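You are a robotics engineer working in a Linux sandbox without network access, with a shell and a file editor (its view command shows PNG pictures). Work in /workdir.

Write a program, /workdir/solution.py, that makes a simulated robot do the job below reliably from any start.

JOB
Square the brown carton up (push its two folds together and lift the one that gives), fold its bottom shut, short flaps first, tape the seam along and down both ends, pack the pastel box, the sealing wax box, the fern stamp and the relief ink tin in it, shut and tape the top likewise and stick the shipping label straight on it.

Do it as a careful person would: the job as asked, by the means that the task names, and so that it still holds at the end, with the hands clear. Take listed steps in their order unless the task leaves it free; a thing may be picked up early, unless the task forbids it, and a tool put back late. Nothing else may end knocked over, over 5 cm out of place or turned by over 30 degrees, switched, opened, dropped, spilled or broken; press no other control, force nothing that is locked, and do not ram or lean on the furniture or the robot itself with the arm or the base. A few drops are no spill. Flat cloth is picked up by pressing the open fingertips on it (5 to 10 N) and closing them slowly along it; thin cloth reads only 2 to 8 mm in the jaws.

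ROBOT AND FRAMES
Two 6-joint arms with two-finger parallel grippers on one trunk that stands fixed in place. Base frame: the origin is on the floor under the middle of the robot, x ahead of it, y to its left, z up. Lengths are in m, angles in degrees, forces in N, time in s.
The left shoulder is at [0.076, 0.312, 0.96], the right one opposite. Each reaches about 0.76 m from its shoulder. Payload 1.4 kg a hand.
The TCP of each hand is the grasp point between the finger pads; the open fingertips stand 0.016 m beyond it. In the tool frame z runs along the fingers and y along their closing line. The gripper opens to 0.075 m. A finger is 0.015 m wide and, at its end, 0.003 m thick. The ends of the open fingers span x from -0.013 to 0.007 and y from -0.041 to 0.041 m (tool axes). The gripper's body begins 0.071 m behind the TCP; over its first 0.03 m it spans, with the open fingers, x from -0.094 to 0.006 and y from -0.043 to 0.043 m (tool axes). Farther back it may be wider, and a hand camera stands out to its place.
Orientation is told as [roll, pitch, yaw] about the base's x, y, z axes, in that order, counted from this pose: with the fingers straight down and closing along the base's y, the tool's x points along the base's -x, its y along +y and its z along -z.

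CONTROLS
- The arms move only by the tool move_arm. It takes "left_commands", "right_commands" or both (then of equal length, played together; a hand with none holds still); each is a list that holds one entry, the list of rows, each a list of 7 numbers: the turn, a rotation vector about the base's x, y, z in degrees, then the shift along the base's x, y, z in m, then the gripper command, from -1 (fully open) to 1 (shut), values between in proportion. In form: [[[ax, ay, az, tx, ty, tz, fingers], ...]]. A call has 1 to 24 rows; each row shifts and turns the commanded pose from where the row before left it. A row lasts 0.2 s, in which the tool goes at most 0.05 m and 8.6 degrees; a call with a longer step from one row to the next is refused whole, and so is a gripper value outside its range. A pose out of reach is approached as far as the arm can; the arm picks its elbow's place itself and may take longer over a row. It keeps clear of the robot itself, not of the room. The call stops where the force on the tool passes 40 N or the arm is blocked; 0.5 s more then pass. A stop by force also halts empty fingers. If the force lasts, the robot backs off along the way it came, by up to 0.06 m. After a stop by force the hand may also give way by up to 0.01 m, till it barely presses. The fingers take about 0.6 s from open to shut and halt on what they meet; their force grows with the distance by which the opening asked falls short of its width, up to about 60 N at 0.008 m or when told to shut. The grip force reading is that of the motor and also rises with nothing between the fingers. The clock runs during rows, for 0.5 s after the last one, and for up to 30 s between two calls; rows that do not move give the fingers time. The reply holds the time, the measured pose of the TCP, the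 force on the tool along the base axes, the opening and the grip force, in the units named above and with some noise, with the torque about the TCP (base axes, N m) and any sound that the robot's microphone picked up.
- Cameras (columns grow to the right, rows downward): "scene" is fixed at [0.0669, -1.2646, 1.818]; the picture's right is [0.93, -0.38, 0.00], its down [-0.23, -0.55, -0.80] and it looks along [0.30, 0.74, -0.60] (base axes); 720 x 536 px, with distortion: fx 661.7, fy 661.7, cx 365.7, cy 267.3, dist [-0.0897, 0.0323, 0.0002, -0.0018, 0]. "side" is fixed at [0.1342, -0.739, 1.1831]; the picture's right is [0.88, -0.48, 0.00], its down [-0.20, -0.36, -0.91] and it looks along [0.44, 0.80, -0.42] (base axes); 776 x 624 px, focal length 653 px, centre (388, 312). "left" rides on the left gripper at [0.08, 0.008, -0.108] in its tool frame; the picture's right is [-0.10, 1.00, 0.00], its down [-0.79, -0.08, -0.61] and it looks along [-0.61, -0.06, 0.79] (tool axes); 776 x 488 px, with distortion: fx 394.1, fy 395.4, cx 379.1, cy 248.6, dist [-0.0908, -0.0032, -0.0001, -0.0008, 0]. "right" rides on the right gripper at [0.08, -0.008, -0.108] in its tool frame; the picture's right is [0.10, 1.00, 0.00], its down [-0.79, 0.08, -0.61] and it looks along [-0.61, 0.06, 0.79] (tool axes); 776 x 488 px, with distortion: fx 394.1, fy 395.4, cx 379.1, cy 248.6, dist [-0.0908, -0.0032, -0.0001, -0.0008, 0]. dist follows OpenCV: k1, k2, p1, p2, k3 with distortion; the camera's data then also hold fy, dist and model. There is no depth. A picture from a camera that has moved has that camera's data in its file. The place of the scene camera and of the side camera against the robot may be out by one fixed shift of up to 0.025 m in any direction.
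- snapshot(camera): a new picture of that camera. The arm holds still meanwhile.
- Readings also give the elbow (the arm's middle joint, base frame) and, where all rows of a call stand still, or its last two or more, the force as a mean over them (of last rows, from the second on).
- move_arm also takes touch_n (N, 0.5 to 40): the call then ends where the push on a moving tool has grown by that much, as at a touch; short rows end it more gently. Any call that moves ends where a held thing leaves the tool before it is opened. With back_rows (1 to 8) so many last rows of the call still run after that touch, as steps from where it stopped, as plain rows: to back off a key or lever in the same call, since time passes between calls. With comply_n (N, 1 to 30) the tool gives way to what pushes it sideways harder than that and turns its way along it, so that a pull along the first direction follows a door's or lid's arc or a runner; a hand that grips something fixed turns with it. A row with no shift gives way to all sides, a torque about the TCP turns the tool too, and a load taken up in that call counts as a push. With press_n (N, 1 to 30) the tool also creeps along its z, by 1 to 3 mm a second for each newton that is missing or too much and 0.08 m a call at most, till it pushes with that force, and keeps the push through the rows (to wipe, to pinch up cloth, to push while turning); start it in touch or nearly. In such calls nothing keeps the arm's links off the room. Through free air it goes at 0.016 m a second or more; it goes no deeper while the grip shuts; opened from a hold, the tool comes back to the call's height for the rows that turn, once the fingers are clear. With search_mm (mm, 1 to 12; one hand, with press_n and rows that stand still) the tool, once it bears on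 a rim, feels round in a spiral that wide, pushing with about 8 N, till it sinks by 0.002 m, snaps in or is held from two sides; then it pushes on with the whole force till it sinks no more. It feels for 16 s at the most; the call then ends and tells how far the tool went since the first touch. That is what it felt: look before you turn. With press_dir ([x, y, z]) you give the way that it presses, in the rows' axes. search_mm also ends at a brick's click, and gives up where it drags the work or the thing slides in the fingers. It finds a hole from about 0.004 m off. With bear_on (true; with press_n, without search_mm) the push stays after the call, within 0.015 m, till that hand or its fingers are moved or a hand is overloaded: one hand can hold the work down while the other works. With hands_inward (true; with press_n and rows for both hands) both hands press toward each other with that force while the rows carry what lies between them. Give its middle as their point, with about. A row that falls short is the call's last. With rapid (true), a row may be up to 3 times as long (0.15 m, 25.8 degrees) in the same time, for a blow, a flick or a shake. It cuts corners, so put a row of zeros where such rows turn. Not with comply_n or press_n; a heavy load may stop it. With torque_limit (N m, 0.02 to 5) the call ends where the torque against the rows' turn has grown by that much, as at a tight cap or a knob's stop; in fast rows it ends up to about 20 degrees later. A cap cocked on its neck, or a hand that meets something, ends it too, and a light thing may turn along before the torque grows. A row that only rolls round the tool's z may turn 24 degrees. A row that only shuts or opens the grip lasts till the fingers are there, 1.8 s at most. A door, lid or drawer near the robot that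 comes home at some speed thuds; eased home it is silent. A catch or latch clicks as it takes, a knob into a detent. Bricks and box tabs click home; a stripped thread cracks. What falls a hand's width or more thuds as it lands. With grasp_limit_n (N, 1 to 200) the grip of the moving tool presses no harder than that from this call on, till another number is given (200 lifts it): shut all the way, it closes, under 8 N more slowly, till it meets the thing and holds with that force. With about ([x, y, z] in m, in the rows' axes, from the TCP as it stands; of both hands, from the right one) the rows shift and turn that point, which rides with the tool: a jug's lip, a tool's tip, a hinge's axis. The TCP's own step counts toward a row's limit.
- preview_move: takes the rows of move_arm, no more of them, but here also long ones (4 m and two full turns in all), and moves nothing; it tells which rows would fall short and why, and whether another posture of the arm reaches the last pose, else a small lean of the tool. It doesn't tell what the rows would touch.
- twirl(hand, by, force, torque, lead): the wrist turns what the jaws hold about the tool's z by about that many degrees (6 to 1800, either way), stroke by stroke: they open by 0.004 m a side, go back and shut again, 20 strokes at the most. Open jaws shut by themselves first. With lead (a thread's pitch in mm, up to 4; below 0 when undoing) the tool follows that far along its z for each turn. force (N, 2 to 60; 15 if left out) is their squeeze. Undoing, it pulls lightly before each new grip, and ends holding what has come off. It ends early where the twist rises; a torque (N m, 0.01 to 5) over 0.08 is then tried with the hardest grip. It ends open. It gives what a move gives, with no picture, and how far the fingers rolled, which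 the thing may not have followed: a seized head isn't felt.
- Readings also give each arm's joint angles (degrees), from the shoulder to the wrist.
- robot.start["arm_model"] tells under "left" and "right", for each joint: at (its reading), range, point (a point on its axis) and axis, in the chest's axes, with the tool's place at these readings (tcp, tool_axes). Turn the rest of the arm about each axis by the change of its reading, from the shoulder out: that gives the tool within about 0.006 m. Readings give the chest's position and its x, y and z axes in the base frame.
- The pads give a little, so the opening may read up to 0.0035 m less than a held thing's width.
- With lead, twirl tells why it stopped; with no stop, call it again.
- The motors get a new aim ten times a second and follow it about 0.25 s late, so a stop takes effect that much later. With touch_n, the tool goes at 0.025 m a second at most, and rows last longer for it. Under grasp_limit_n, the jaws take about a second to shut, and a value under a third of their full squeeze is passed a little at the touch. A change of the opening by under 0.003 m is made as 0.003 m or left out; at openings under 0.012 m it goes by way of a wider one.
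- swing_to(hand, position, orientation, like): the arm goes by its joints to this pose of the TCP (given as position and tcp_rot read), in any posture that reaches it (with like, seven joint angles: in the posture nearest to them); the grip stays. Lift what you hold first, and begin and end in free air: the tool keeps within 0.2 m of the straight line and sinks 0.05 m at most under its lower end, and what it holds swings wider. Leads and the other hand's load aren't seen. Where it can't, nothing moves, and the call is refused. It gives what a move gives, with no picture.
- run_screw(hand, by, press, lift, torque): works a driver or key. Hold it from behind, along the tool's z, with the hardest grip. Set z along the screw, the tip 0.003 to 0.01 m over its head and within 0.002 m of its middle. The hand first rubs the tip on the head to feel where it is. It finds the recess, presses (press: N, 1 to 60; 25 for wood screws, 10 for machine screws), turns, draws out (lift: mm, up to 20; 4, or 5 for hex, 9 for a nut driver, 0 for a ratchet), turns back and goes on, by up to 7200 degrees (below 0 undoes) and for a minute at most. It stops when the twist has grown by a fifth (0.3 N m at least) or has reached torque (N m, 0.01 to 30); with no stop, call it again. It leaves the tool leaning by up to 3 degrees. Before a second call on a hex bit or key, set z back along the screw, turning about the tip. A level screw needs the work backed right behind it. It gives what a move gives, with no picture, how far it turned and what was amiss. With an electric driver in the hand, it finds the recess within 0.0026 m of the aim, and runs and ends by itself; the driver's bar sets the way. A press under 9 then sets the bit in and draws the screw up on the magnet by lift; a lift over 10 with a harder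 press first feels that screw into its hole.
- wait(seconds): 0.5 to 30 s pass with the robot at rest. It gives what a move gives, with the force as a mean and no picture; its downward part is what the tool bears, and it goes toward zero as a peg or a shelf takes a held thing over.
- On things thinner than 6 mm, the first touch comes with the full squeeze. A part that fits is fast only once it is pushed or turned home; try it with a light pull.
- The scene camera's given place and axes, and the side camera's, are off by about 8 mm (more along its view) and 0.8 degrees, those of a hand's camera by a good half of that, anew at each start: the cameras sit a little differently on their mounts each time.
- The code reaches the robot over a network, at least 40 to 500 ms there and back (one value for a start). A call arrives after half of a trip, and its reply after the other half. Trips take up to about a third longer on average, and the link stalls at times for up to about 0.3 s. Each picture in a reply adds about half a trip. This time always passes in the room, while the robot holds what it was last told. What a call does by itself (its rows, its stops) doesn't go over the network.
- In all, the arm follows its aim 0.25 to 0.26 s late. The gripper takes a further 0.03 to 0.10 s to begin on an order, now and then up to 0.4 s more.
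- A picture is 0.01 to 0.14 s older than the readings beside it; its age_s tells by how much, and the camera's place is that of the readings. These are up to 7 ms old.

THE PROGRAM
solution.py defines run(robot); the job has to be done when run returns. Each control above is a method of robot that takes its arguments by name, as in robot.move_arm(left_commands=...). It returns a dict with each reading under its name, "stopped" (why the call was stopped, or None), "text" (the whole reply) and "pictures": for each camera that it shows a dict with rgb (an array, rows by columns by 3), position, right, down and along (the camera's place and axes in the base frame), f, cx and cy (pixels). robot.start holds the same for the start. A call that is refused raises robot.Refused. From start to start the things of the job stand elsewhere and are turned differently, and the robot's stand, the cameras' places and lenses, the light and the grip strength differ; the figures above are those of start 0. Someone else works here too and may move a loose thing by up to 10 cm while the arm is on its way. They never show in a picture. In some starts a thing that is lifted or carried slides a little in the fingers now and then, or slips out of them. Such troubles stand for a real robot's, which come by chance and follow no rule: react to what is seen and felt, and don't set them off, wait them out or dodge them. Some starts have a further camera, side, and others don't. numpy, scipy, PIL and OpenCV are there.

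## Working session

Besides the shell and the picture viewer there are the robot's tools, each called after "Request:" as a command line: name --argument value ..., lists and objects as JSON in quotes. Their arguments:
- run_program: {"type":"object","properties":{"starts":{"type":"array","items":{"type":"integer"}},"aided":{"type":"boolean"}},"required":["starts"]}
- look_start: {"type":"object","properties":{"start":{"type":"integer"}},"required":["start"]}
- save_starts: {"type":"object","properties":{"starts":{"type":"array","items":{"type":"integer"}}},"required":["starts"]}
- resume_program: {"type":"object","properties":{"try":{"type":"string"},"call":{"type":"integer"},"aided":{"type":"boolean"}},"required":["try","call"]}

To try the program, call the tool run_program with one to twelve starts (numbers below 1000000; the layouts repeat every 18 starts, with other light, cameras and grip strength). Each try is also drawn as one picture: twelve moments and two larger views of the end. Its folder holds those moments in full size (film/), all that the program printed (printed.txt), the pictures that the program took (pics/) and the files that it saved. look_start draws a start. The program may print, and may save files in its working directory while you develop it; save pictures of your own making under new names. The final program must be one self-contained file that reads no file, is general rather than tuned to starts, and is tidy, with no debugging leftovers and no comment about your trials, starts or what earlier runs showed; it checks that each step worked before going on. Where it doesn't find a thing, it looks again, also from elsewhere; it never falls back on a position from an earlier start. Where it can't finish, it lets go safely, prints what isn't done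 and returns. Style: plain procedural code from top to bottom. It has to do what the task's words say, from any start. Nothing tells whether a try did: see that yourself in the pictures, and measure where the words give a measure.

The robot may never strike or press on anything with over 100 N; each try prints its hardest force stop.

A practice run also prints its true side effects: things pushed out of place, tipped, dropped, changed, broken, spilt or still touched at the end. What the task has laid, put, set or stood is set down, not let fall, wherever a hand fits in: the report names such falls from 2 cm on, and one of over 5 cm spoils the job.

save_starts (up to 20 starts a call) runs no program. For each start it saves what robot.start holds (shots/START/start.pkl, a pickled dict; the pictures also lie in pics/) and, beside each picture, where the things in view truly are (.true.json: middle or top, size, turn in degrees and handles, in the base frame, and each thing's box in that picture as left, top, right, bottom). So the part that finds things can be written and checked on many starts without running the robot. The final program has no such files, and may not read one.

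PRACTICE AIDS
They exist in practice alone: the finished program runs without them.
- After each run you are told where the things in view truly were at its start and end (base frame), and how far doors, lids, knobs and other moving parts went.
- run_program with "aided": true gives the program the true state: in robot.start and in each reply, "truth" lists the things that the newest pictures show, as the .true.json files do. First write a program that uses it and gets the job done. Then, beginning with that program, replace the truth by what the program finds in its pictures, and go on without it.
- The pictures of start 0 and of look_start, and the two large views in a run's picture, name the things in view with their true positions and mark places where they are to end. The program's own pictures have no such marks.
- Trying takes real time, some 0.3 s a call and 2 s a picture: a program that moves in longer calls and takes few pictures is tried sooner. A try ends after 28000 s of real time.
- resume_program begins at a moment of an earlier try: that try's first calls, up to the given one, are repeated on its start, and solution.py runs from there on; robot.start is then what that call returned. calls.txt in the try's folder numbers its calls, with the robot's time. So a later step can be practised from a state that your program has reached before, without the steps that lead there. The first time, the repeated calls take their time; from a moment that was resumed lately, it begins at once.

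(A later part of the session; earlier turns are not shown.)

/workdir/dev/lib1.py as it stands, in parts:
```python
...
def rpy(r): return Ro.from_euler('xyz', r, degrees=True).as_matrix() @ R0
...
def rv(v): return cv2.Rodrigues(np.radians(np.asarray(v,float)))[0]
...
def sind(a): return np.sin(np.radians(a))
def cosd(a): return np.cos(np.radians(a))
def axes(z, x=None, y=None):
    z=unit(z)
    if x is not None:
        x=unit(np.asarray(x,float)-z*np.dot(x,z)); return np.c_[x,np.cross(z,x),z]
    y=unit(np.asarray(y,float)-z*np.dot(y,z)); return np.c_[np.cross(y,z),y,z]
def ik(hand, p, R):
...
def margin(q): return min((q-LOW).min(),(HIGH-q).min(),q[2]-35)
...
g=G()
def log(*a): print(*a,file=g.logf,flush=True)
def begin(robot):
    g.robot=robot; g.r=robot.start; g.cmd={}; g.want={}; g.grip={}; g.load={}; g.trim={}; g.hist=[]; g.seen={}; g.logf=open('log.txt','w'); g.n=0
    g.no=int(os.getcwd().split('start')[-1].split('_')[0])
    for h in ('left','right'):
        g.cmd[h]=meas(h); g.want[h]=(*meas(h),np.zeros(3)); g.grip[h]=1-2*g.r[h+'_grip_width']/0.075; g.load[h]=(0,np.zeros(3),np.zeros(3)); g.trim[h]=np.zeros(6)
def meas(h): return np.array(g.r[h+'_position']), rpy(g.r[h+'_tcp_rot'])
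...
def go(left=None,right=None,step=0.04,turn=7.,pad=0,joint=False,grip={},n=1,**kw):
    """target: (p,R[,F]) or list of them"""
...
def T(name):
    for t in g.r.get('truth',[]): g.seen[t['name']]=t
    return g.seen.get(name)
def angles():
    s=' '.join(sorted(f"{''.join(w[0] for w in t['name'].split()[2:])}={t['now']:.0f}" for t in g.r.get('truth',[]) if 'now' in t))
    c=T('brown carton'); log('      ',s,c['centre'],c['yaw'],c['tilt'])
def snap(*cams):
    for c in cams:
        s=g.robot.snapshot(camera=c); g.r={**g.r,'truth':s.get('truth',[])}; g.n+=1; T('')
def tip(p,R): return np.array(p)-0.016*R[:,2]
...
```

View /workdir/view/b.jpg

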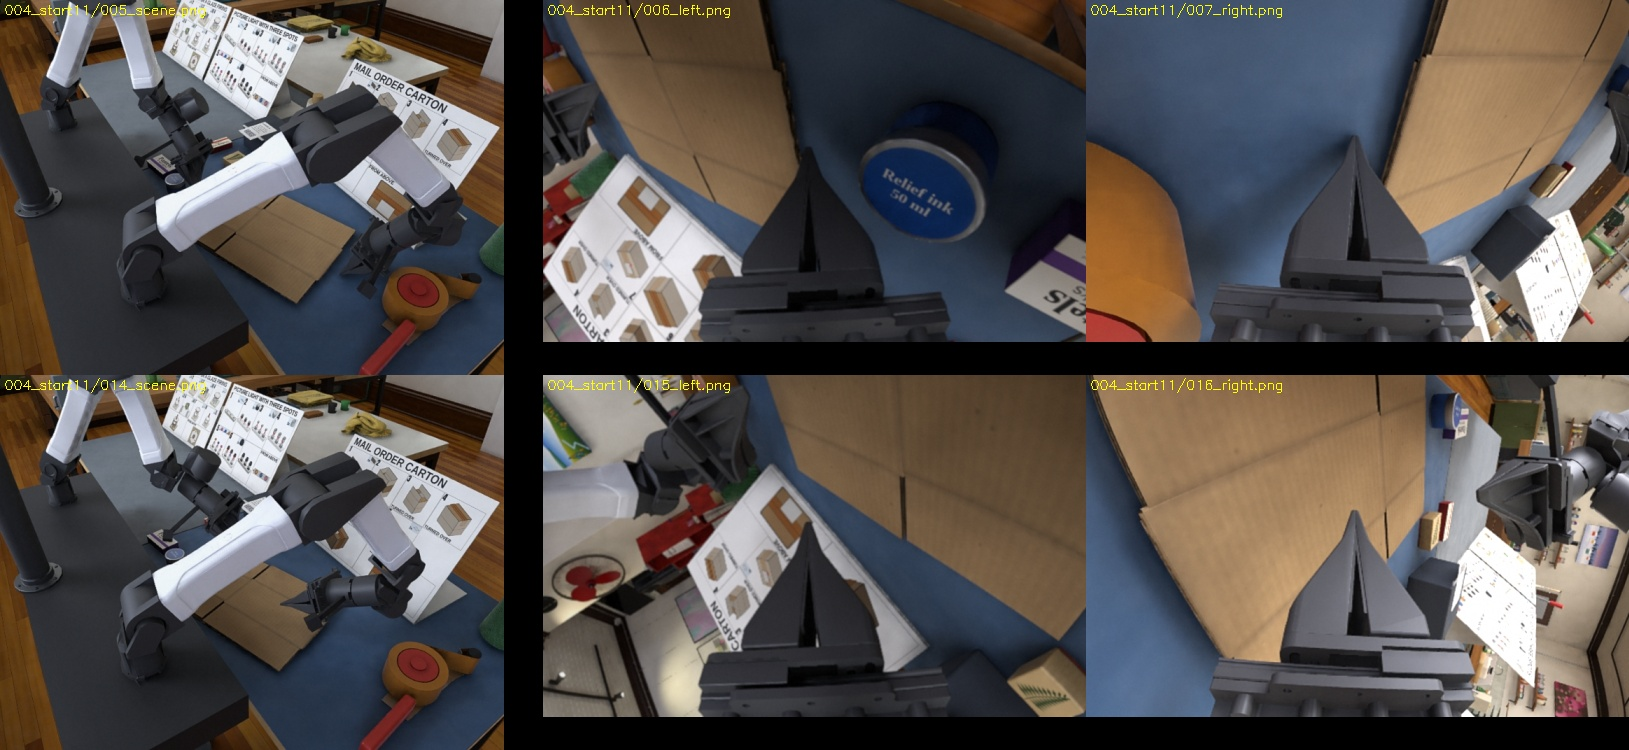

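View /workdir/view/c.jpg

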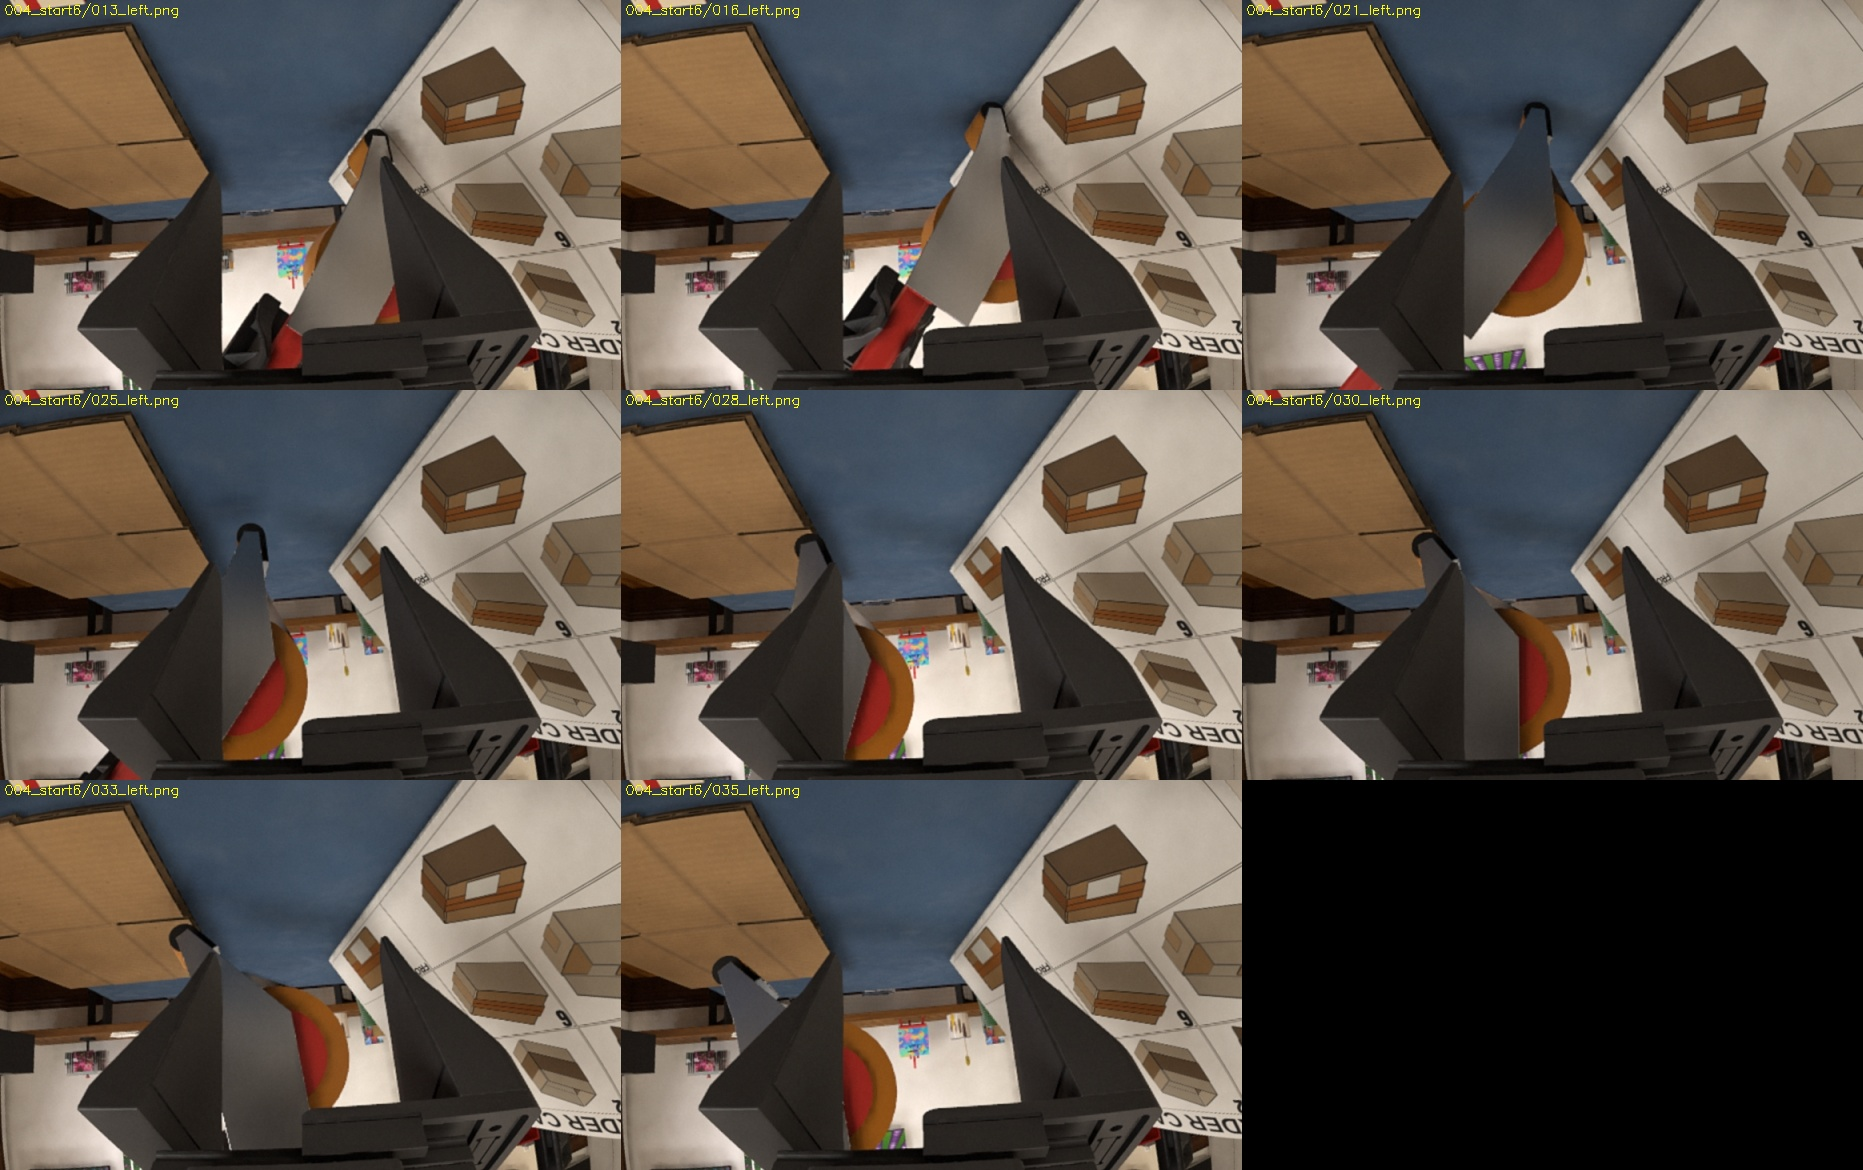

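```bash
cd /workdir; cat >> dev/lib1.py <<'E'
def best(h,cands,need=12):
    sc=[min(margin(ik(h,*c[:2])),need) for c in cands]; return cands[int(np.argmax(sc))]
E
cat > dev/e4.py <<'E'
def exp_carton(lean,variant):
    c=T('brown carton'); a=np.radians(c['yaw']); u=np.array([np.cos(a),np.sin(a),0]); v=np.cross(Z,u); o=np.array(c['centre']); o[2]=0.72
    A=o-0.105*u; B=o+0.105*u; C=o+0.245*u
    RL=best('left',[(A,rv(u*f)@axes(-Z*cosd(30)+u*sind(30),y=-u)) for f in range(0,40,5)])[1]
    RR=best('right',[(C,rv(u*f)@axes(-Z*cosd(lean)-u*sind(lean),y=-u)) for f in range(0,40,5)])[1]
    pl=tip(A-0.02*u,RL); pr=tip(C+0.025*u,RR)
    go(left=(pl+0.12*Z,RL),right=(pr+0.12*Z,RR),grip={'left':1,'right':1})
    go(left=(pl+0.025*Z,RL),right=(pr+0.025*Z,RR),step=0.025)
    go(left=(pl-0.01*Z,RL,-10*Z),right=(pr,RR,-4*Z),step=0.007)
    dz=meas('right')[0][2]-pr[2]
    pr=tip(C-0.03*u+(dz-0.004)*Z,RR)
    go(right=(pr,RR),step=0.005); angles()
    snap('scene','left','right')
    pr=meas('right')[0]; p0=pr.copy()
    for f in (4,8,12,16,20,25):
        go(right=(pr,RR,-f*u-0.3*f*Z),n=3); angles()
        if T('brown carton right wall')['now']>8 or (variant and f>=12): break
    snap('scene','left','right')
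    for th in (2,5,10,16,25,45,70,90,105):
        t=np.radians(th); P=p0+0.138*(np.cos(t)-1)*u+0.138*np.sin(t)*Z
        if T('brown carton right wall')['now']>8: f=3
        go(right=(P,RR,-f*u),step=0.006); angles()
        if th in (16,45,105): snap('scene')
    snap('side','left','right')
    go(right=(P+0.09*u,RR),step=0.015); angles()
    g.r=g.robot.wait(seconds=3); angles()
    go(left=(pl+0.03*Z-0.04*u,RL)); angles(); snap('scene','side')
def exp_gun():
    go(right=([0.40,-0.45,0.93],rpy([0,0,0])),left=([0.35,0.3,0.95],rpy([0,0,0]))); snap('right')
    c=T('red tape gun'); a=np.radians(c['yaw']); gx=np.array([np.cos(a),np.sin(a),0]); gy=np.cross(Z,gx); H=np.array(c['handles'][0])
    al=60; R=axes(gx*cosd(al)-Z*sind(al),y=gy); p=H+0.025*gx-0.008*Z
    go(right=(p-0.07*R[:,2],R))
    go(right=(p,R),step=0.015)
    go(grip={'right':1},pad=4)
    Gm=np.c_[gx,gy,Z]; Rrel=Gm.T@R
    roller=H+0.235*gx-0.032*gy; prel=Gm.T@(p-roller)
    g.load['right']=(4.5,R.T@(H+0.11*gx+0.015*gy-p),R.T@(roller-p))
    go(right=(p+0.15*Z,R),step=0.02); snap('right')
    def gun(P,phi,F=(0,0,0)):
        x=np.array([cosd(phi),0,-sind(phi)]); y=np.array([sind(phi),0,cosd(phi)]); M=np.c_[x,y,np.cross(x,y)]
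        return np.array(P)+M@prel, M@Rrel, F
    def rol():
        p,R=meas('right'); log('     roller',p+R@g.load['right'][2],T('red tape gun')['centre'],T('red tape gun')['tilt'],T('brown carton')['centre'],T('brown carton')['yaw'],T('brown carton')['tilt'])
    P=np.array([0.60,-0.18,0.732+0.0125])
    go(right=gun(P+0.12*Z,50),joint=True)
    RL=axes([0.15,-0.55,-1],x=[0,1,0]); pl=tip([0.53,-0.08,0.73],RL)
    go(left=(pl+0.06*Z,RL),joint=True); go(left=(pl,RL,-12*Z),step=0.015)
    go(right=gun(P+0.03*Z,50),step=0.02); rol()
    go(right=gun(P,50,-8*Z),step=0.01); rol(); snap('left')
    for dx in (0.03,0.06,0.09):
        go(right=gun(P-dx*X,50,-8*Z),step=0.01); rol()
    snap('left','scene')
    for dz in (0.02,0.05):
        go(right=gun(P+dz*Z-0.11*X,50),step=0.01); rol()
    snap('left','scene')
    for phi in (70,85,95):
        go(right=gun(P+0.05*Z-0.13*X,phi),step=0.01); rol(); snap('left')
    go(right=gun(P+0.08*Z-0.19*X,95),step=0.01); rol(); snap('left','scene')
    go(right=gun(P+0.14*Z-0.19*X,80),step=0.01); rol(); snap('left','scene')
def run(robot):
    begin(robot)
    if g.no==12: exp_gun()
    else: exp_carton(*{0:(35,0),5:(35,1)}[g.no])
E
cat dev/lib1.py dev/e4.py > solution.py
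cat > dev/lg <<'E'
#!/bin/bash
sed 's/ q=\[[^]]*\]//; s/  */ /g; s/\[ /[/g; s/[lrfb][bt]f=-*0 //g; s/\. / /g; s/\.\]/]/g' "$1" | cut -c1-${2:-150}
E
chmod +x dev/lg
```

```text
(no output)
```

Request:
run_program --starts '[0,5,12]' --aided true

```text
start 0: the program ran to its end; ended at 59 s after 36 calls; force stops 0; side effects: order carton right is still touched; picture: runs/005_start0/film.png
truly, at the start (base frame, m): brown carton middle [0.54, -0.063, 0.722], turned -111.0 degrees; pastel box middle [0.405, 0.252, 0.731], turned -26.0 degrees; brown carton inside top [0.498, -0.047, 0.793], turned -111.0 degrees; sealing wax box middle [0.414, 0.148, 0.73], turned -4.0 degrees; fern stamp middle [0.572, 0.229, 0.732], turned -149.0 degrees; relief ink tin middle [0.535, 0.124, 0.737], turned 62.0 degrees; shipping label middle [0.703, 0.185, 0.795], turned -78.0 degrees; brown carton back bottom flap middle [0.409, -0.163, 0.731], turned to 0.0 degrees (shut 90.0, open 0.0); brown carton front bottom flap middle [0.459, -0.032, 0.722], turned to 0.0 degrees (shut 90.0, open 0.0); brown carton right bottom flap middle [0.4, -0.197, 0.724], turned to -0.0 degrees (shut 90.0, open 0.0); brown carton left bottom flap middle [0.476, -0.001, 0.728], turned to 0.0 degrees (shut 90.0, open 0.0); brown carton back wall middle [0.489, -0.194, 0.731], turned to 178.0 degrees (shut 90.0, open 0.0); brown carton right wall middle [0.477, -0.227, 0.724], turned to 2.0 degrees (shut 90.0, open 0.0); brown carton left wall middle [0.553, -0.031, 0.728], turned to 2.0 degrees (shut 90.0, open 0.0); brown carton back top flap middle [0.57, -0.225, 0.731], turned to 0.0 degrees (shut 90.0, open 0.0); brown carton right top flap middle [0.554, -0.256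, 0.724], turned to -0.0 degrees (shut 90.0, open 0.0)
truly, at the end (base frame, m): brown carton middle [0.58, 0.005, 0.766], turned -106.0 degrees; pastel box middle [0.405, 0.252, 0.731], turned -26.0 degrees; brown carton inside top [0.546, 0.047, 0.831], turned -106.0 degrees; sealing wax box middle [0.414, 0.148, 0.73], turned -4.0 degrees; fern stamp middle [0.572, 0.229, 0.732], turned -149.0 degrees; relief ink tin middle [0.543, 0.139, 0.737], turned 62.0 degrees; shipping label middle [0.703, 0.185, 0.795], turned -78.0 degrees; brown carton left wall middle [0.59, 0.038, 0.757], turned to 2.1 degrees (shut 90.0, open 0.0); brown carton right wall middle [0.536, -0.146, 0.844], turned to 2.1 degrees (shut 90.0, open 0.0); brown carton right bottom flap middle [0.457, -0.123, 0.844], turned to -0.1 degrees (shut 90.0, open 0.0); brown carton left bottom flap middle [0.511, 0.061, 0.757], turned to -0.0 degrees (shut 90.0, open 0.0); brown carton back wall middle [0.546, -0.113, 0.835], turned to 177.9 degrees (shut 90.0, open 0.0); brown carton back bottom flap middle [0.463, -0.089, 0.834], turned to 0.0 degrees (shut 90.0, open 0.0); brown carton left top flap middle [0.669, 0.015, 0.757], turned to 0.0 degrees (shut 90.0, open 0.0); brown carton front bottom flap middle [0.497, 0.029, 0.767], turned to 0.1 degrees (shut 90.0, open 0.0); brown carton right top flap middle [0.615, -0.169, 0.844], turned to -0.1 degrees (shut 90.0, open 0.0)
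truly, parts that move: brown carton back bottom flap turns from 90 (shut) to 0 (open) degrees: 0 at the start, 0 to 0 on the way, 0 at the end; brown carton front bottom flap turns from 90 (shut) to 0 (open) degrees: 0 at the start, 0 to 0.1 on the way, 0.1 at the end; brown carton right bottom flap turns from 90 (shut) to 0 (open) degrees: -0 at the start, -0.1 to -0 on the way, -0.1 at the end; brown carton left bottom flap turns from 90 (shut) to 0 (open) degrees: 0 at the start, 0 to 0 on the way, -0 at the end; brown carton back wall turns from 90 (shut) to 0 (open) degrees: 178 at the start, 177.9 to 178 on the way, 177.9 at the end; brown carton right wall turns from 90 (shut) to 0 (open) degrees: 2 at the start, 2 to 2.1 on the way, 2.1 at the end; brown carton left wall turns from 90 (shut) to 0 (open) degrees: 2 at the start, 2 to 2.1 on the way, 2.1 at the end; brown carton back top flap turns from 90 (shut) to 0 (open) degrees: 0 at the start, 0 to 0 on the way, 0 at the end

start 5: the program ran to its end; ended at 39 s after 33 calls; force stops 0; side effects: none; picture: runs/005_start5/film.png
truly, at the start (base frame, m): brown carton middle [0.385, -0.046, 0.722], turned -63.0 degrees; pastel box middle [0.332, 0.282, 0.731], turned 164.0 degrees; brown carton inside top [0.346, -0.067, 0.793], turned -63.0 degrees; sealing wax box middle [0.413, 0.158, 0.73], turned -97.0 degrees; fern stamp middle [0.436, 0.252, 0.732], turned 176.0 degrees; relief ink tin middle [0.506, 0.143, 0.737], turned -107.0 degrees; shipping label middle [0.585, 0.188, 0.795], turned -85.0 degrees; brown carton left bottom flap middle [0.296, -0.053, 0.728], turned to 0.0 degrees (shut 90.0, open 0.0); brown carton front bottom flap middle [0.308, -0.086,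 0.722], turned to 0.0 degrees (shut 90.0, open 0.0); brown carton left wall middle [0.369, -0.015, 0.728], turned to 2.0 degrees (shut 90.0, open 0.0); brown carton back bottom flap middle [0.373, -0.21, 0.731], turned to 0.0 degrees (shut 90.0, open 0.0); brown carton back wall middle [0.449, -0.17, 0.731], turned to 178.0 degrees (shut 90.0, open 0.0); brown carton left top flap middle [0.442, 0.023, 0.728], turned to 0.0 degrees (shut 90.0, open 0.0); brown carton front top flap middle [0.462, -0.007, 0.722], turned to 0.0 degrees (shut 90.0, open 0.0); brown carton right bottom flap middle [0.392, -0.239, 0.724], turned to -0.0 degrees (shut 90.0, open 0.0); brown carton right wall middle [0.466, -0.202, 0.724], turned to 2.0 degrees (shut 90.0, open 0.0)
truly, at the end (base frame, m): brown carton middle [0.384, 0.004, 0.722], turned -45.0 degrees; pastel box middle [0.332, 0.282, 0.731], turned 164.0 degrees; brown carton inside top [0.353, -0.028, 0.794], turned -45.0 degrees; sealing wax box middle [0.391, 0.196, 0.73], turned -118.0 degrees; fern stamp middle [0.436, 0.253, 0.732], turned 176.0 degrees; relief ink tin middle [0.506, 0.143, 0.737], turned -107.0 degrees; shipping label middle [0.585, 0.188, 0.795], turned -85.0 degrees; brown carton left wall middle [0.36, 0.029, 0.728], turned to 2.0 degrees (shut 90.0, open 0.0); brown carton left top flap middle [0.418, 0.087, 0.728], turned to 0.2 degrees (shut 90.0, open 0.0); brown carton back bottom flap middle [0.423, -0.156, 0.73], turned to 0.0 degrees (shut 90.0, open 0.0); brown carton right bottom flap middle [0.451, -0.178, 0.724], turned to 0.4 degrees (shut 90.0, open 0.0); brown carton left bottom flap middle [0.302, -0.03, 0.729], turned to -0.8 degrees (shut 90.0, open 0.0); brown carton front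 top flap middle [0.445, 0.066, 0.722], turned to -0.1 degrees (shut 90.0, open 0.0); brown carton back wall middle [0.484, -0.094, 0.731], turned to 178.0 degrees (shut 90.0, open 0.0); brown carton right wall middle [0.509, -0.119, 0.724], turned to 2.0 degrees (shut 90.0, open 0.0); brown carton front bottom flap middle [0.324, -0.057, 0.722], turned to 1.2 degrees (shut 90.0, open 0.0)
truly, parts that move: brown carton left bottom flap turns from 90 (shut) to 0 (open) degrees: 0 at the start, -0.8 to 0 on the way, -0.8 at the end; brown carton front bottom flap turns from 90 (shut) to 0 (open) degrees: 0 at the start, 0 to 1.3 on the way, 1.2 at the end; brown carton left wall turns from 90 (shut) to 0 (open) degrees: 2 at the start, 2 to 2 on the way, 2 at the end; brown carton back bottom flap turns from 90 (shut) to 0 (open) degrees: 0 at the start, 0 to 0 on the way, 0 at the end; brown carton back wall turns from 90 (shut) to 0 (open) degrees: 178 at the start, 178 to 178 on the way, 178 at the end; brown carton left top flap turns from 90 (shut) to 0 (open) degrees: 0 at the start, 0 to 0.2 on the way, 0.2 at the end; brown carton front top flap turns from 90 (shut) to 0 (open) degrees: 0 at the start, -0.2 to 0 on the way, -0.1 at the end; brown carton right bottom flap turns from 90 (shut) to 0 (open) degrees: -0 at the start, -0 to 0.4 on the way, 0.4 at the end

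start 12: the program crashed; ended at 0 s after 1 calls; force stops 0; side effects: none; picture: runs/005_start12/film.png
truly, at the start (base frame, m): brown carton middle [0.517, -0.155, 0.722], turned -92.0 degrees; pastel box middle [0.363, 0.127, 0.731], turned -79.0 degrees; brown carton inside top [0.473, -0.153, 0.793], turned -92.0 degrees; sealing wax box middle [0.326, -0.002, 0.73], turned -115.0 degrees; fern stamp middle [0.446, 0.085, 0.732], turned -144.0 degrees; relief ink tin middle [0.331, -0.098, 0.737], turned -53.0 degrees; shipping label middle [0.537, 0.045, 0.795], turned -81.0 degrees; brown carton front bottom flap middle [0.431, -0.151, 0.722], turned to 0.0 degrees (shut 90.0, open 0.0); brown carton left bottom flap middle [0.436, -0.117, 0.728], turned to 0.0 degrees (shut 90.0, open 0.0); brown carton back bottom flap middle [0.425, -0.291, 0.731], turned to 0.0 degrees (shut 90.0, open 0.0); brown carton right bottom flap middle [0.427, -0.326, 0.724], turned to -0.0 degrees (shut 90.0, open 0.0); brown carton left wall middle [0.519, -0.12, 0.728], turned to 2.0 degrees (shut 90.0, open 0.0); brown carton back wall middle [0.511, -0.295, 0.731], turned to 178.0 degrees (shut 90.0, open 0.0); brown carton right wall middle [0.51, -0.33, 0.724], turned to 2.0 degrees (shut 90.0, open 0.0); brown carton left top flap middle [0.601, -0.123, 0.728], turned to 0.0 degrees (shut 90.0, open 0.0); brown carton front top flap middle [0.603, -0.159, 0.722], turned to 0.0 degrees (shut 90.0, open 0.0)
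truly, at the end (base frame, m): brown carton middle [0.517, -0.155, 0.722], turned -92.0 degrees; pastel box middle [0.363, 0.127, 0.731], turned -79.0 degrees; brown carton inside top [0.473, -0.153, 0.793], turned -92.0 degrees; sealing wax box middle [0.326, -0.002, 0.73], turned -115.0 degrees; fern stamp middle [0.446, 0.085, 0.732], turned -144.0 degrees; relief ink tin middle [0.331, -0.098, 0.737], turned -53.0 degrees; shipping label middle [0.537, 0.045, 0.795], turned -81.0 degrees; brown carton front bottom flap middle [0.431, -0.151, 0.722], turned to 0.0 degrees (shut 90.0, open 0.0); brown carton left bottom flap middle [0.436, -0.117, 0.728], turned to 0.0 degrees (shut 90.0, open 0.0); brown carton back bottom flap middle [0.425, -0.291, 0.731], turned to 0.0 degrees (shut 90.0, open 0.0); brown carton right bottom flap middle [0.427, -0.326, 0.724], turned to -0.0 degrees (shut 90.0, open 0.0); brown carton left wall middle [0.519, -0.12, 0.728], turned to 2.0 degrees (shut 90.0, open 0.0); brown carton back wall middle [0.511, -0.295, 0.731], turned to 178.0 degrees (shut 90.0, open 0.0); brown carton right wall middle [0.51, -0.33, 0.724], turned to 2.0 degrees (shut 90.0, open 0.0); brown carton left top flap middle [0.601, -0.123, 0.728], turned to 0.0 degrees (shut 90.0, open 0.0); brown carton front top flap middle [0.603, -0.159, 0.722], turned to 0.0 degrees (shut 90.0, open 0.0)
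truly, parts that move: brown carton front bottom flap turns from 90 (shut) to 0 (open) degrees: 0 at the start, 0 to 0 on the way, 0 at the end; brown carton left bottom flap turns from 90 (shut) to 0 (open) degrees: 0 at the start, 0 to 0 on the way, 0 at the end; brown carton back bottom flap turns from 90 (shut) to 0 (open) degrees: 0 at the start, 0 to 0 on the way, 0 at the end; brown carton right bottom flap turns from 90 (shut) to 0 (open) degrees: -0 at the start, -0 to -0 on the way, -0 at the end; brown carton left wall turns from 90 (shut) to 0 (open) degrees: 2 at the start, 2 to 2 on the way, 2 at the end; brown carton back wall turns from 90 (shut) to 0 (open) degrees: 178 at the start, 178 to 178 on the way, 178 at the end; brown carton right wall turns from 90 (shut) to 0 (open) degrees: 2 at the start, 2 to 2 on the way, 2 at the end; brown carton left top flap turns from 90 (shut) to 0 (open) degrees: 0 at the start, 0 to 0 on the way, 0 at the end
Traceback (most recent call last):
  File "solution.py", line 185, in run
    if g.no==12: exp_gun()
                 ~~~~~~~^^
  File "solution.py", line 152, in exp_gun
    go(right=([0.40,-0.45,0.93],rpy([0,0,0])),left=([0.35,0.3,0.95],rpy([0,0,0]))); snap('right')
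    ~~^^^^^^^^^^^^^^^^^^^^^^^^^^^^^^^^^^^^^^^^^^^^^^^^^^^^^^^^^^^^^^^^^^^^^^^^^^^^
  File "solution.py", line 104, in go
    send(poses,{h:grip.get(h,g.grip[h]) for h in T},**kw)
    ~~~~^^^^^^^^^^^^^^^^^^^^^^^^^^^^^^^^^^^^^^^^^^^^^^^^^
  File "solution.py", line 77, in send
    g.r=g.robot.move_arm(**{h+'_commands':[rows[h][i:i+24]] for h in rows},**kw); g.n+=1
        ~~~~~~~~~~~~~~~~^^^^^^^^^^^^^^^^^^^^^^^^^^^^^^^^^^^^^^^^^^^^^^^^^^^^^^^^
Refused: -1.0026666666666668 is not a number from -1 to 1
```

```bash
cd /workdir; ls dev runs; cat dev/lib1.py
```

```text
dev:
cam.py
e1.py
e2.py
e3.py
e4.py
lg
lib0.py
lib1.py
sheet.py
truecam.py

runs:
002_start0
003_start10
003_start6
004_start11
004_start29
004_start6
005_start0
005_start12
005_start5
import numpy as np, cv2, pickle, os, sys, time
from scipy.spatial.transform import Rotation as Ro
np.set_printoptions(precision=3, suppress=True, linewidth=170)
X,Y,Z=np.eye(3)
R0 = np.diag([-1., 1., -1.])
STIFF=np.array([80,80,80,10,10,10.])
LOW=np.array([-148,-88,2,-88,2,-118.]); HIGH=np.array([173,118,175,88,178,118.])
def rpy(r): return Ro.from_euler('xyz', r, degrees=True).as_matrix() @ R0
def torpy(R): return Ro.from_matrix(R @ R0).as_euler('xyz', degrees=True)
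def rv(v): return cv2.Rodrigues(np.radians(np.asarray(v,float)))[0]
def torv(R): return Ro.from_matrix(R).as_rotvec(degrees=True)
def unit(v): v=np.asarray(v,float); return v/np.linalg.norm(v)
def sind(a): return np.sin(np.radians(a))
def cosd(a): return np.cos(np.radians(a))
def axes(z, x=None, y=None):
    z=unit(z)
    if x is not None:
        x=unit(np.asarray(x,float)-z*np.dot(x,z)); return np.c_[x,np.cross(z,x),z]
    y=unit(np.asarray(y,float)-z*np.dot(y,z)); return np.c_[np.cross(y,z),y,z]
def ik(hand, p, R):
    s = 1 if hand=='right' else -1
    W = p - 0.1664*R[:,2] - 0.044*R[:,0] - np.array([0.06, -0.3*s, 0.96])
    az = np.arctan2(W[1], W[0])
    e = np.array([np.cos(az), np.sin(az), 0]); n = np.array([-e[1], e[0], 0])
    z = R[:,2]
    sw = np.arcsin(np.clip(z@n,-1,1))
    pitch = np.arctan2(-z[2], z@e)
    u = np.cos(pitch)*e - np.sin(pitch)*Z
    dn = -np.sin(pitch)*e - np.cos(pitch)*Z
    roll = np.arctan2(R[:,1]@-dn, R[:,0]@dn)
    V = W - 0.074*u - 0.02*e
    r, h = V@e, V[2]; d = np.hypot(r,h); a, b = 0.264, np.hypot(.245,.06)
    c = (d*d-a*a-b*b)/(2*a*b)
    el = np.arccos(np.clip(c,-1,1))
    q2 = np.arctan2(r,h) - np.arctan2(b*np.sin(el), a+b*np.cos(el))
    q3 = el + np.arctan2(.06,.245)
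    q4 = pitch - q2 - (q3-np.pi/2)
    return np.degrees([s*az, q2, q3, q4, np.pi/2 - s*sw, s*roll])
def chain(hand,q):
    s = 1 if hand=='right' else -1
    p=np.array([0.06,-0.3*s,0.96]); R=np.eye(3); P=[]; A=[]
    for ax,ang,link in ((s*Z,q[0],[.02,0,0]),(Y,q[1],[0,0,.264]),(Y,q[2]-90,[.245,0,.06]),(Y,q[3],[.074,0,0]),(-s*Z,q[4]-90,[0,0,0]),(s*X,q[5],[.1664,0,-.044])):
        P.append(p); A.append(R@ax); R=R@rv(ax*ang); p=p+R@link
    return p, R@np.array([[0,0,1],[0,1,0],[-1,0,0.]]), np.array(P), np.array(A)
def fk(hand,q): return chain(hand,q)[:2]
def torque(hand,q,F,at):
    p,R,P,A=chain(hand,q); return np.cross(A,p+R@at-P)@F
def margin(q): return min((q-LOW).min(),(HIGH-q).min(),q[2]-35)
class G: pass
g=G()
def log(*a): print(*a,file=g.logf,flush=True)
def begin(robot):
    g.robot=robot; g.r=robot.start; g.cmd={}; g.want={}; g.grip={}; g.load={}; g.trim={}; g.hist=[]; g.seen={}; g.logf=open('log.txt','w'); g.n=0
    g.no=int(os.getcwd().split('start')[-1].split('_')[0])
    for h in ('left','right'):
        g.cmd[h]=meas(h); g.want[h]=(*meas(h),np.zeros(3)); g.grip[h]=1-2*g.r[h+'_grip_width']/0.075; g.load[h]=(0,np.zeros(3),np.zeros(3)); g.trim[h]=np.zeros(6)
def meas(h): return np.array(g.r[h+'_position']), rpy(g.r[h+'_tcp_rot'])
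def joints(h): return np.delete(g.r[h+'_joint angles'],2)
def aim(h,p,R,F):
    q=ik(h,p,R); w,com,tipp=g.load[h]
    q=q+np.degrees((torque(h,q,w*Z,com)+torque(h,q,F,tipp))/STIFF)+g.trim[h]
    if margin(q)<3: g.warn.append((h,np.round(q)))
    return fk(h,q)
def show(h,tag=''):
    p,R=meas(h); c,C,F=g.want[h]
    log(f"{tag} #{g.n} {h[0]} p={p} e={np.round((p-c)*1000)} {np.round(torv(R@C.T),1)} F={np.round(g.r[h+'_wrist_force'])} q={np.round(joints(h))} w={g.r[h+'_grip_width']}"+(f" STOP {g.r['stopped']}" if g.r['stopped'] else ''))
def send(poses,grips,**kw):
    """poses: hand -> list of commanded poses"""
    n=len(next(iter(poses.values()))); rows={h:[] for h in poses}
    last={h:g.cmd[h] for h in poses}
    for i in range(n):
        D={h:(torv(poses[h][i][1]@last[h][1].T),poses[h][i][0]-last[h][0]) for h in poses}
        k=max(1,*[int(np.ceil(max(np.linalg.norm(d[0])/8.4,np.linalg.norm(d[1])/0.048))) for d in D.values()])
        for h in poses:
            rows[h]+=[[float(x) for x in (*(D[h][0]/k),*(D[h][1]/k),grips[h])]]*k; last[h]=poses[h][i]
    for i in range(0,len(rows[h]),24):
        g.r=g.robot.move_arm(**{h+'_commands':[rows[h][i:i+24]] for h in rows},**kw); g.n+=1
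        extra=[l for l in g.r['text'].split('\n') if not l.startswith(('t:','left_','right_','chest','left joints allow','right joints allow'))]
        if extra: log('   TEXT',extra)
        if g.r['stopped']: break
    for h in poses:
        g.grip[h]=grips[h]; g.cmd[h]=meas(h) if g.r['stopped'] else last[h]
    g.hist.append(({k:v for k,v in g.r.items() if k not in('pictures','text')},dict(g.cmd),dict(g.load)))
    pickle.dump(g.hist,open('hist.pkl','wb'))
def go(left=None,right=None,step=0.04,turn=7.,pad=0,joint=False,grip={},n=1,**kw):
    """target: (p,R[,F]) or list of them"""
    T={h:(t if isinstance(t,list) else [t]) for h,t in (('left',left),('right',right)) if t is not None}
    for h in grip: T.setdefault(h,[g.want[h]]*max([1]+[len(t) for t in T.values()]))
    poses={h:[] for h in T}; g.warn=[]
    for i in range(len(next(iter(T.values())))):
        E={}; k=n
        for h in T:
            t=T[h][i]; w=g.want[h]
            E[h]=(w[0] if t[0] is None else np.array(t[0],float), w[1] if t[1] is None else t[1], np.array(t[2],float) if len(t)>2 else np.zeros(3))
            k=max(k,int(np.ceil(max(np.linalg.norm(torv(E[h][1]@w[1].T))/turn,np.linalg.norm(E[h][0]-w[0])/step)-1e-6)))
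        for h in T:
            w=g.want[h]; e=E[h]; d=torv(e[1]@w[1].T); qa,qb=ik(h,*w[:2]),ik(h,*e[:2])
            for s in np.arange(1,k+1)/k:
                p,R=fk(h,qa+s*(qb-qa)) if joint else (w[0]+s*(e[0]-w[0]),rv(d*s)@w[1])
                poses[h].append(aim(h,p,R,w[2]+s*(e[2]-w[2])))
            g.want[h]=e
    for h in T: poses[h]+=[poses[h][-1]]*pad
    if g.warn: log('   WARN',g.warn[0],g.warn[-1])
    send(poses,{h:grip.get(h,g.grip[h]) for h in T},**kw)
    for h in T: show(h)
def settle(*hands):
    for h in hands: g.trim[h]=g.trim[h]+ik(h,*g.want[h][:2])-ik(h,*meas(h))
    go(**{h:g.want[h] for h in hands})
def T(name):
    for t in g.r.get('truth',[]): g.seen[t['name']]=t
    return g.seen.get(name)
def angles():
    s=' '.join(sorted(f"{''.join(w[0] for w in t['name'].split()[2:])}={t['now']:.0f}" for t in g.r.get('truth',[]) if 'now' in t))
    c=T('brown carton'); log('      ',s,c['centre'],c['yaw'],c['tilt'])
def snap(*cams):
    for c in cams:
        s=g.robot.snapshot(camera=c); g.r={**g.r,'truth':s.get('truth',[])}; g.n+=1; T('')
def tip(p,R): return np.array(p)-0.016*R[:,2]
def look(eye,target,off=24,roll=0):
    d=unit(np.array(target,float)-eye); y=unit(np.cross(Z,d)); y=rv(d*roll)@y; z=rv(y*off)@d; R=axes(z,y=y)
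    return np.array(eye)-R@[0.08,0,-0.108],R
def best(h,cands,need=12):
    sc=[min(margin(ik(h,*c[:2])),need) for c in cands]; return cands[int(np.argmax(sc))]
```

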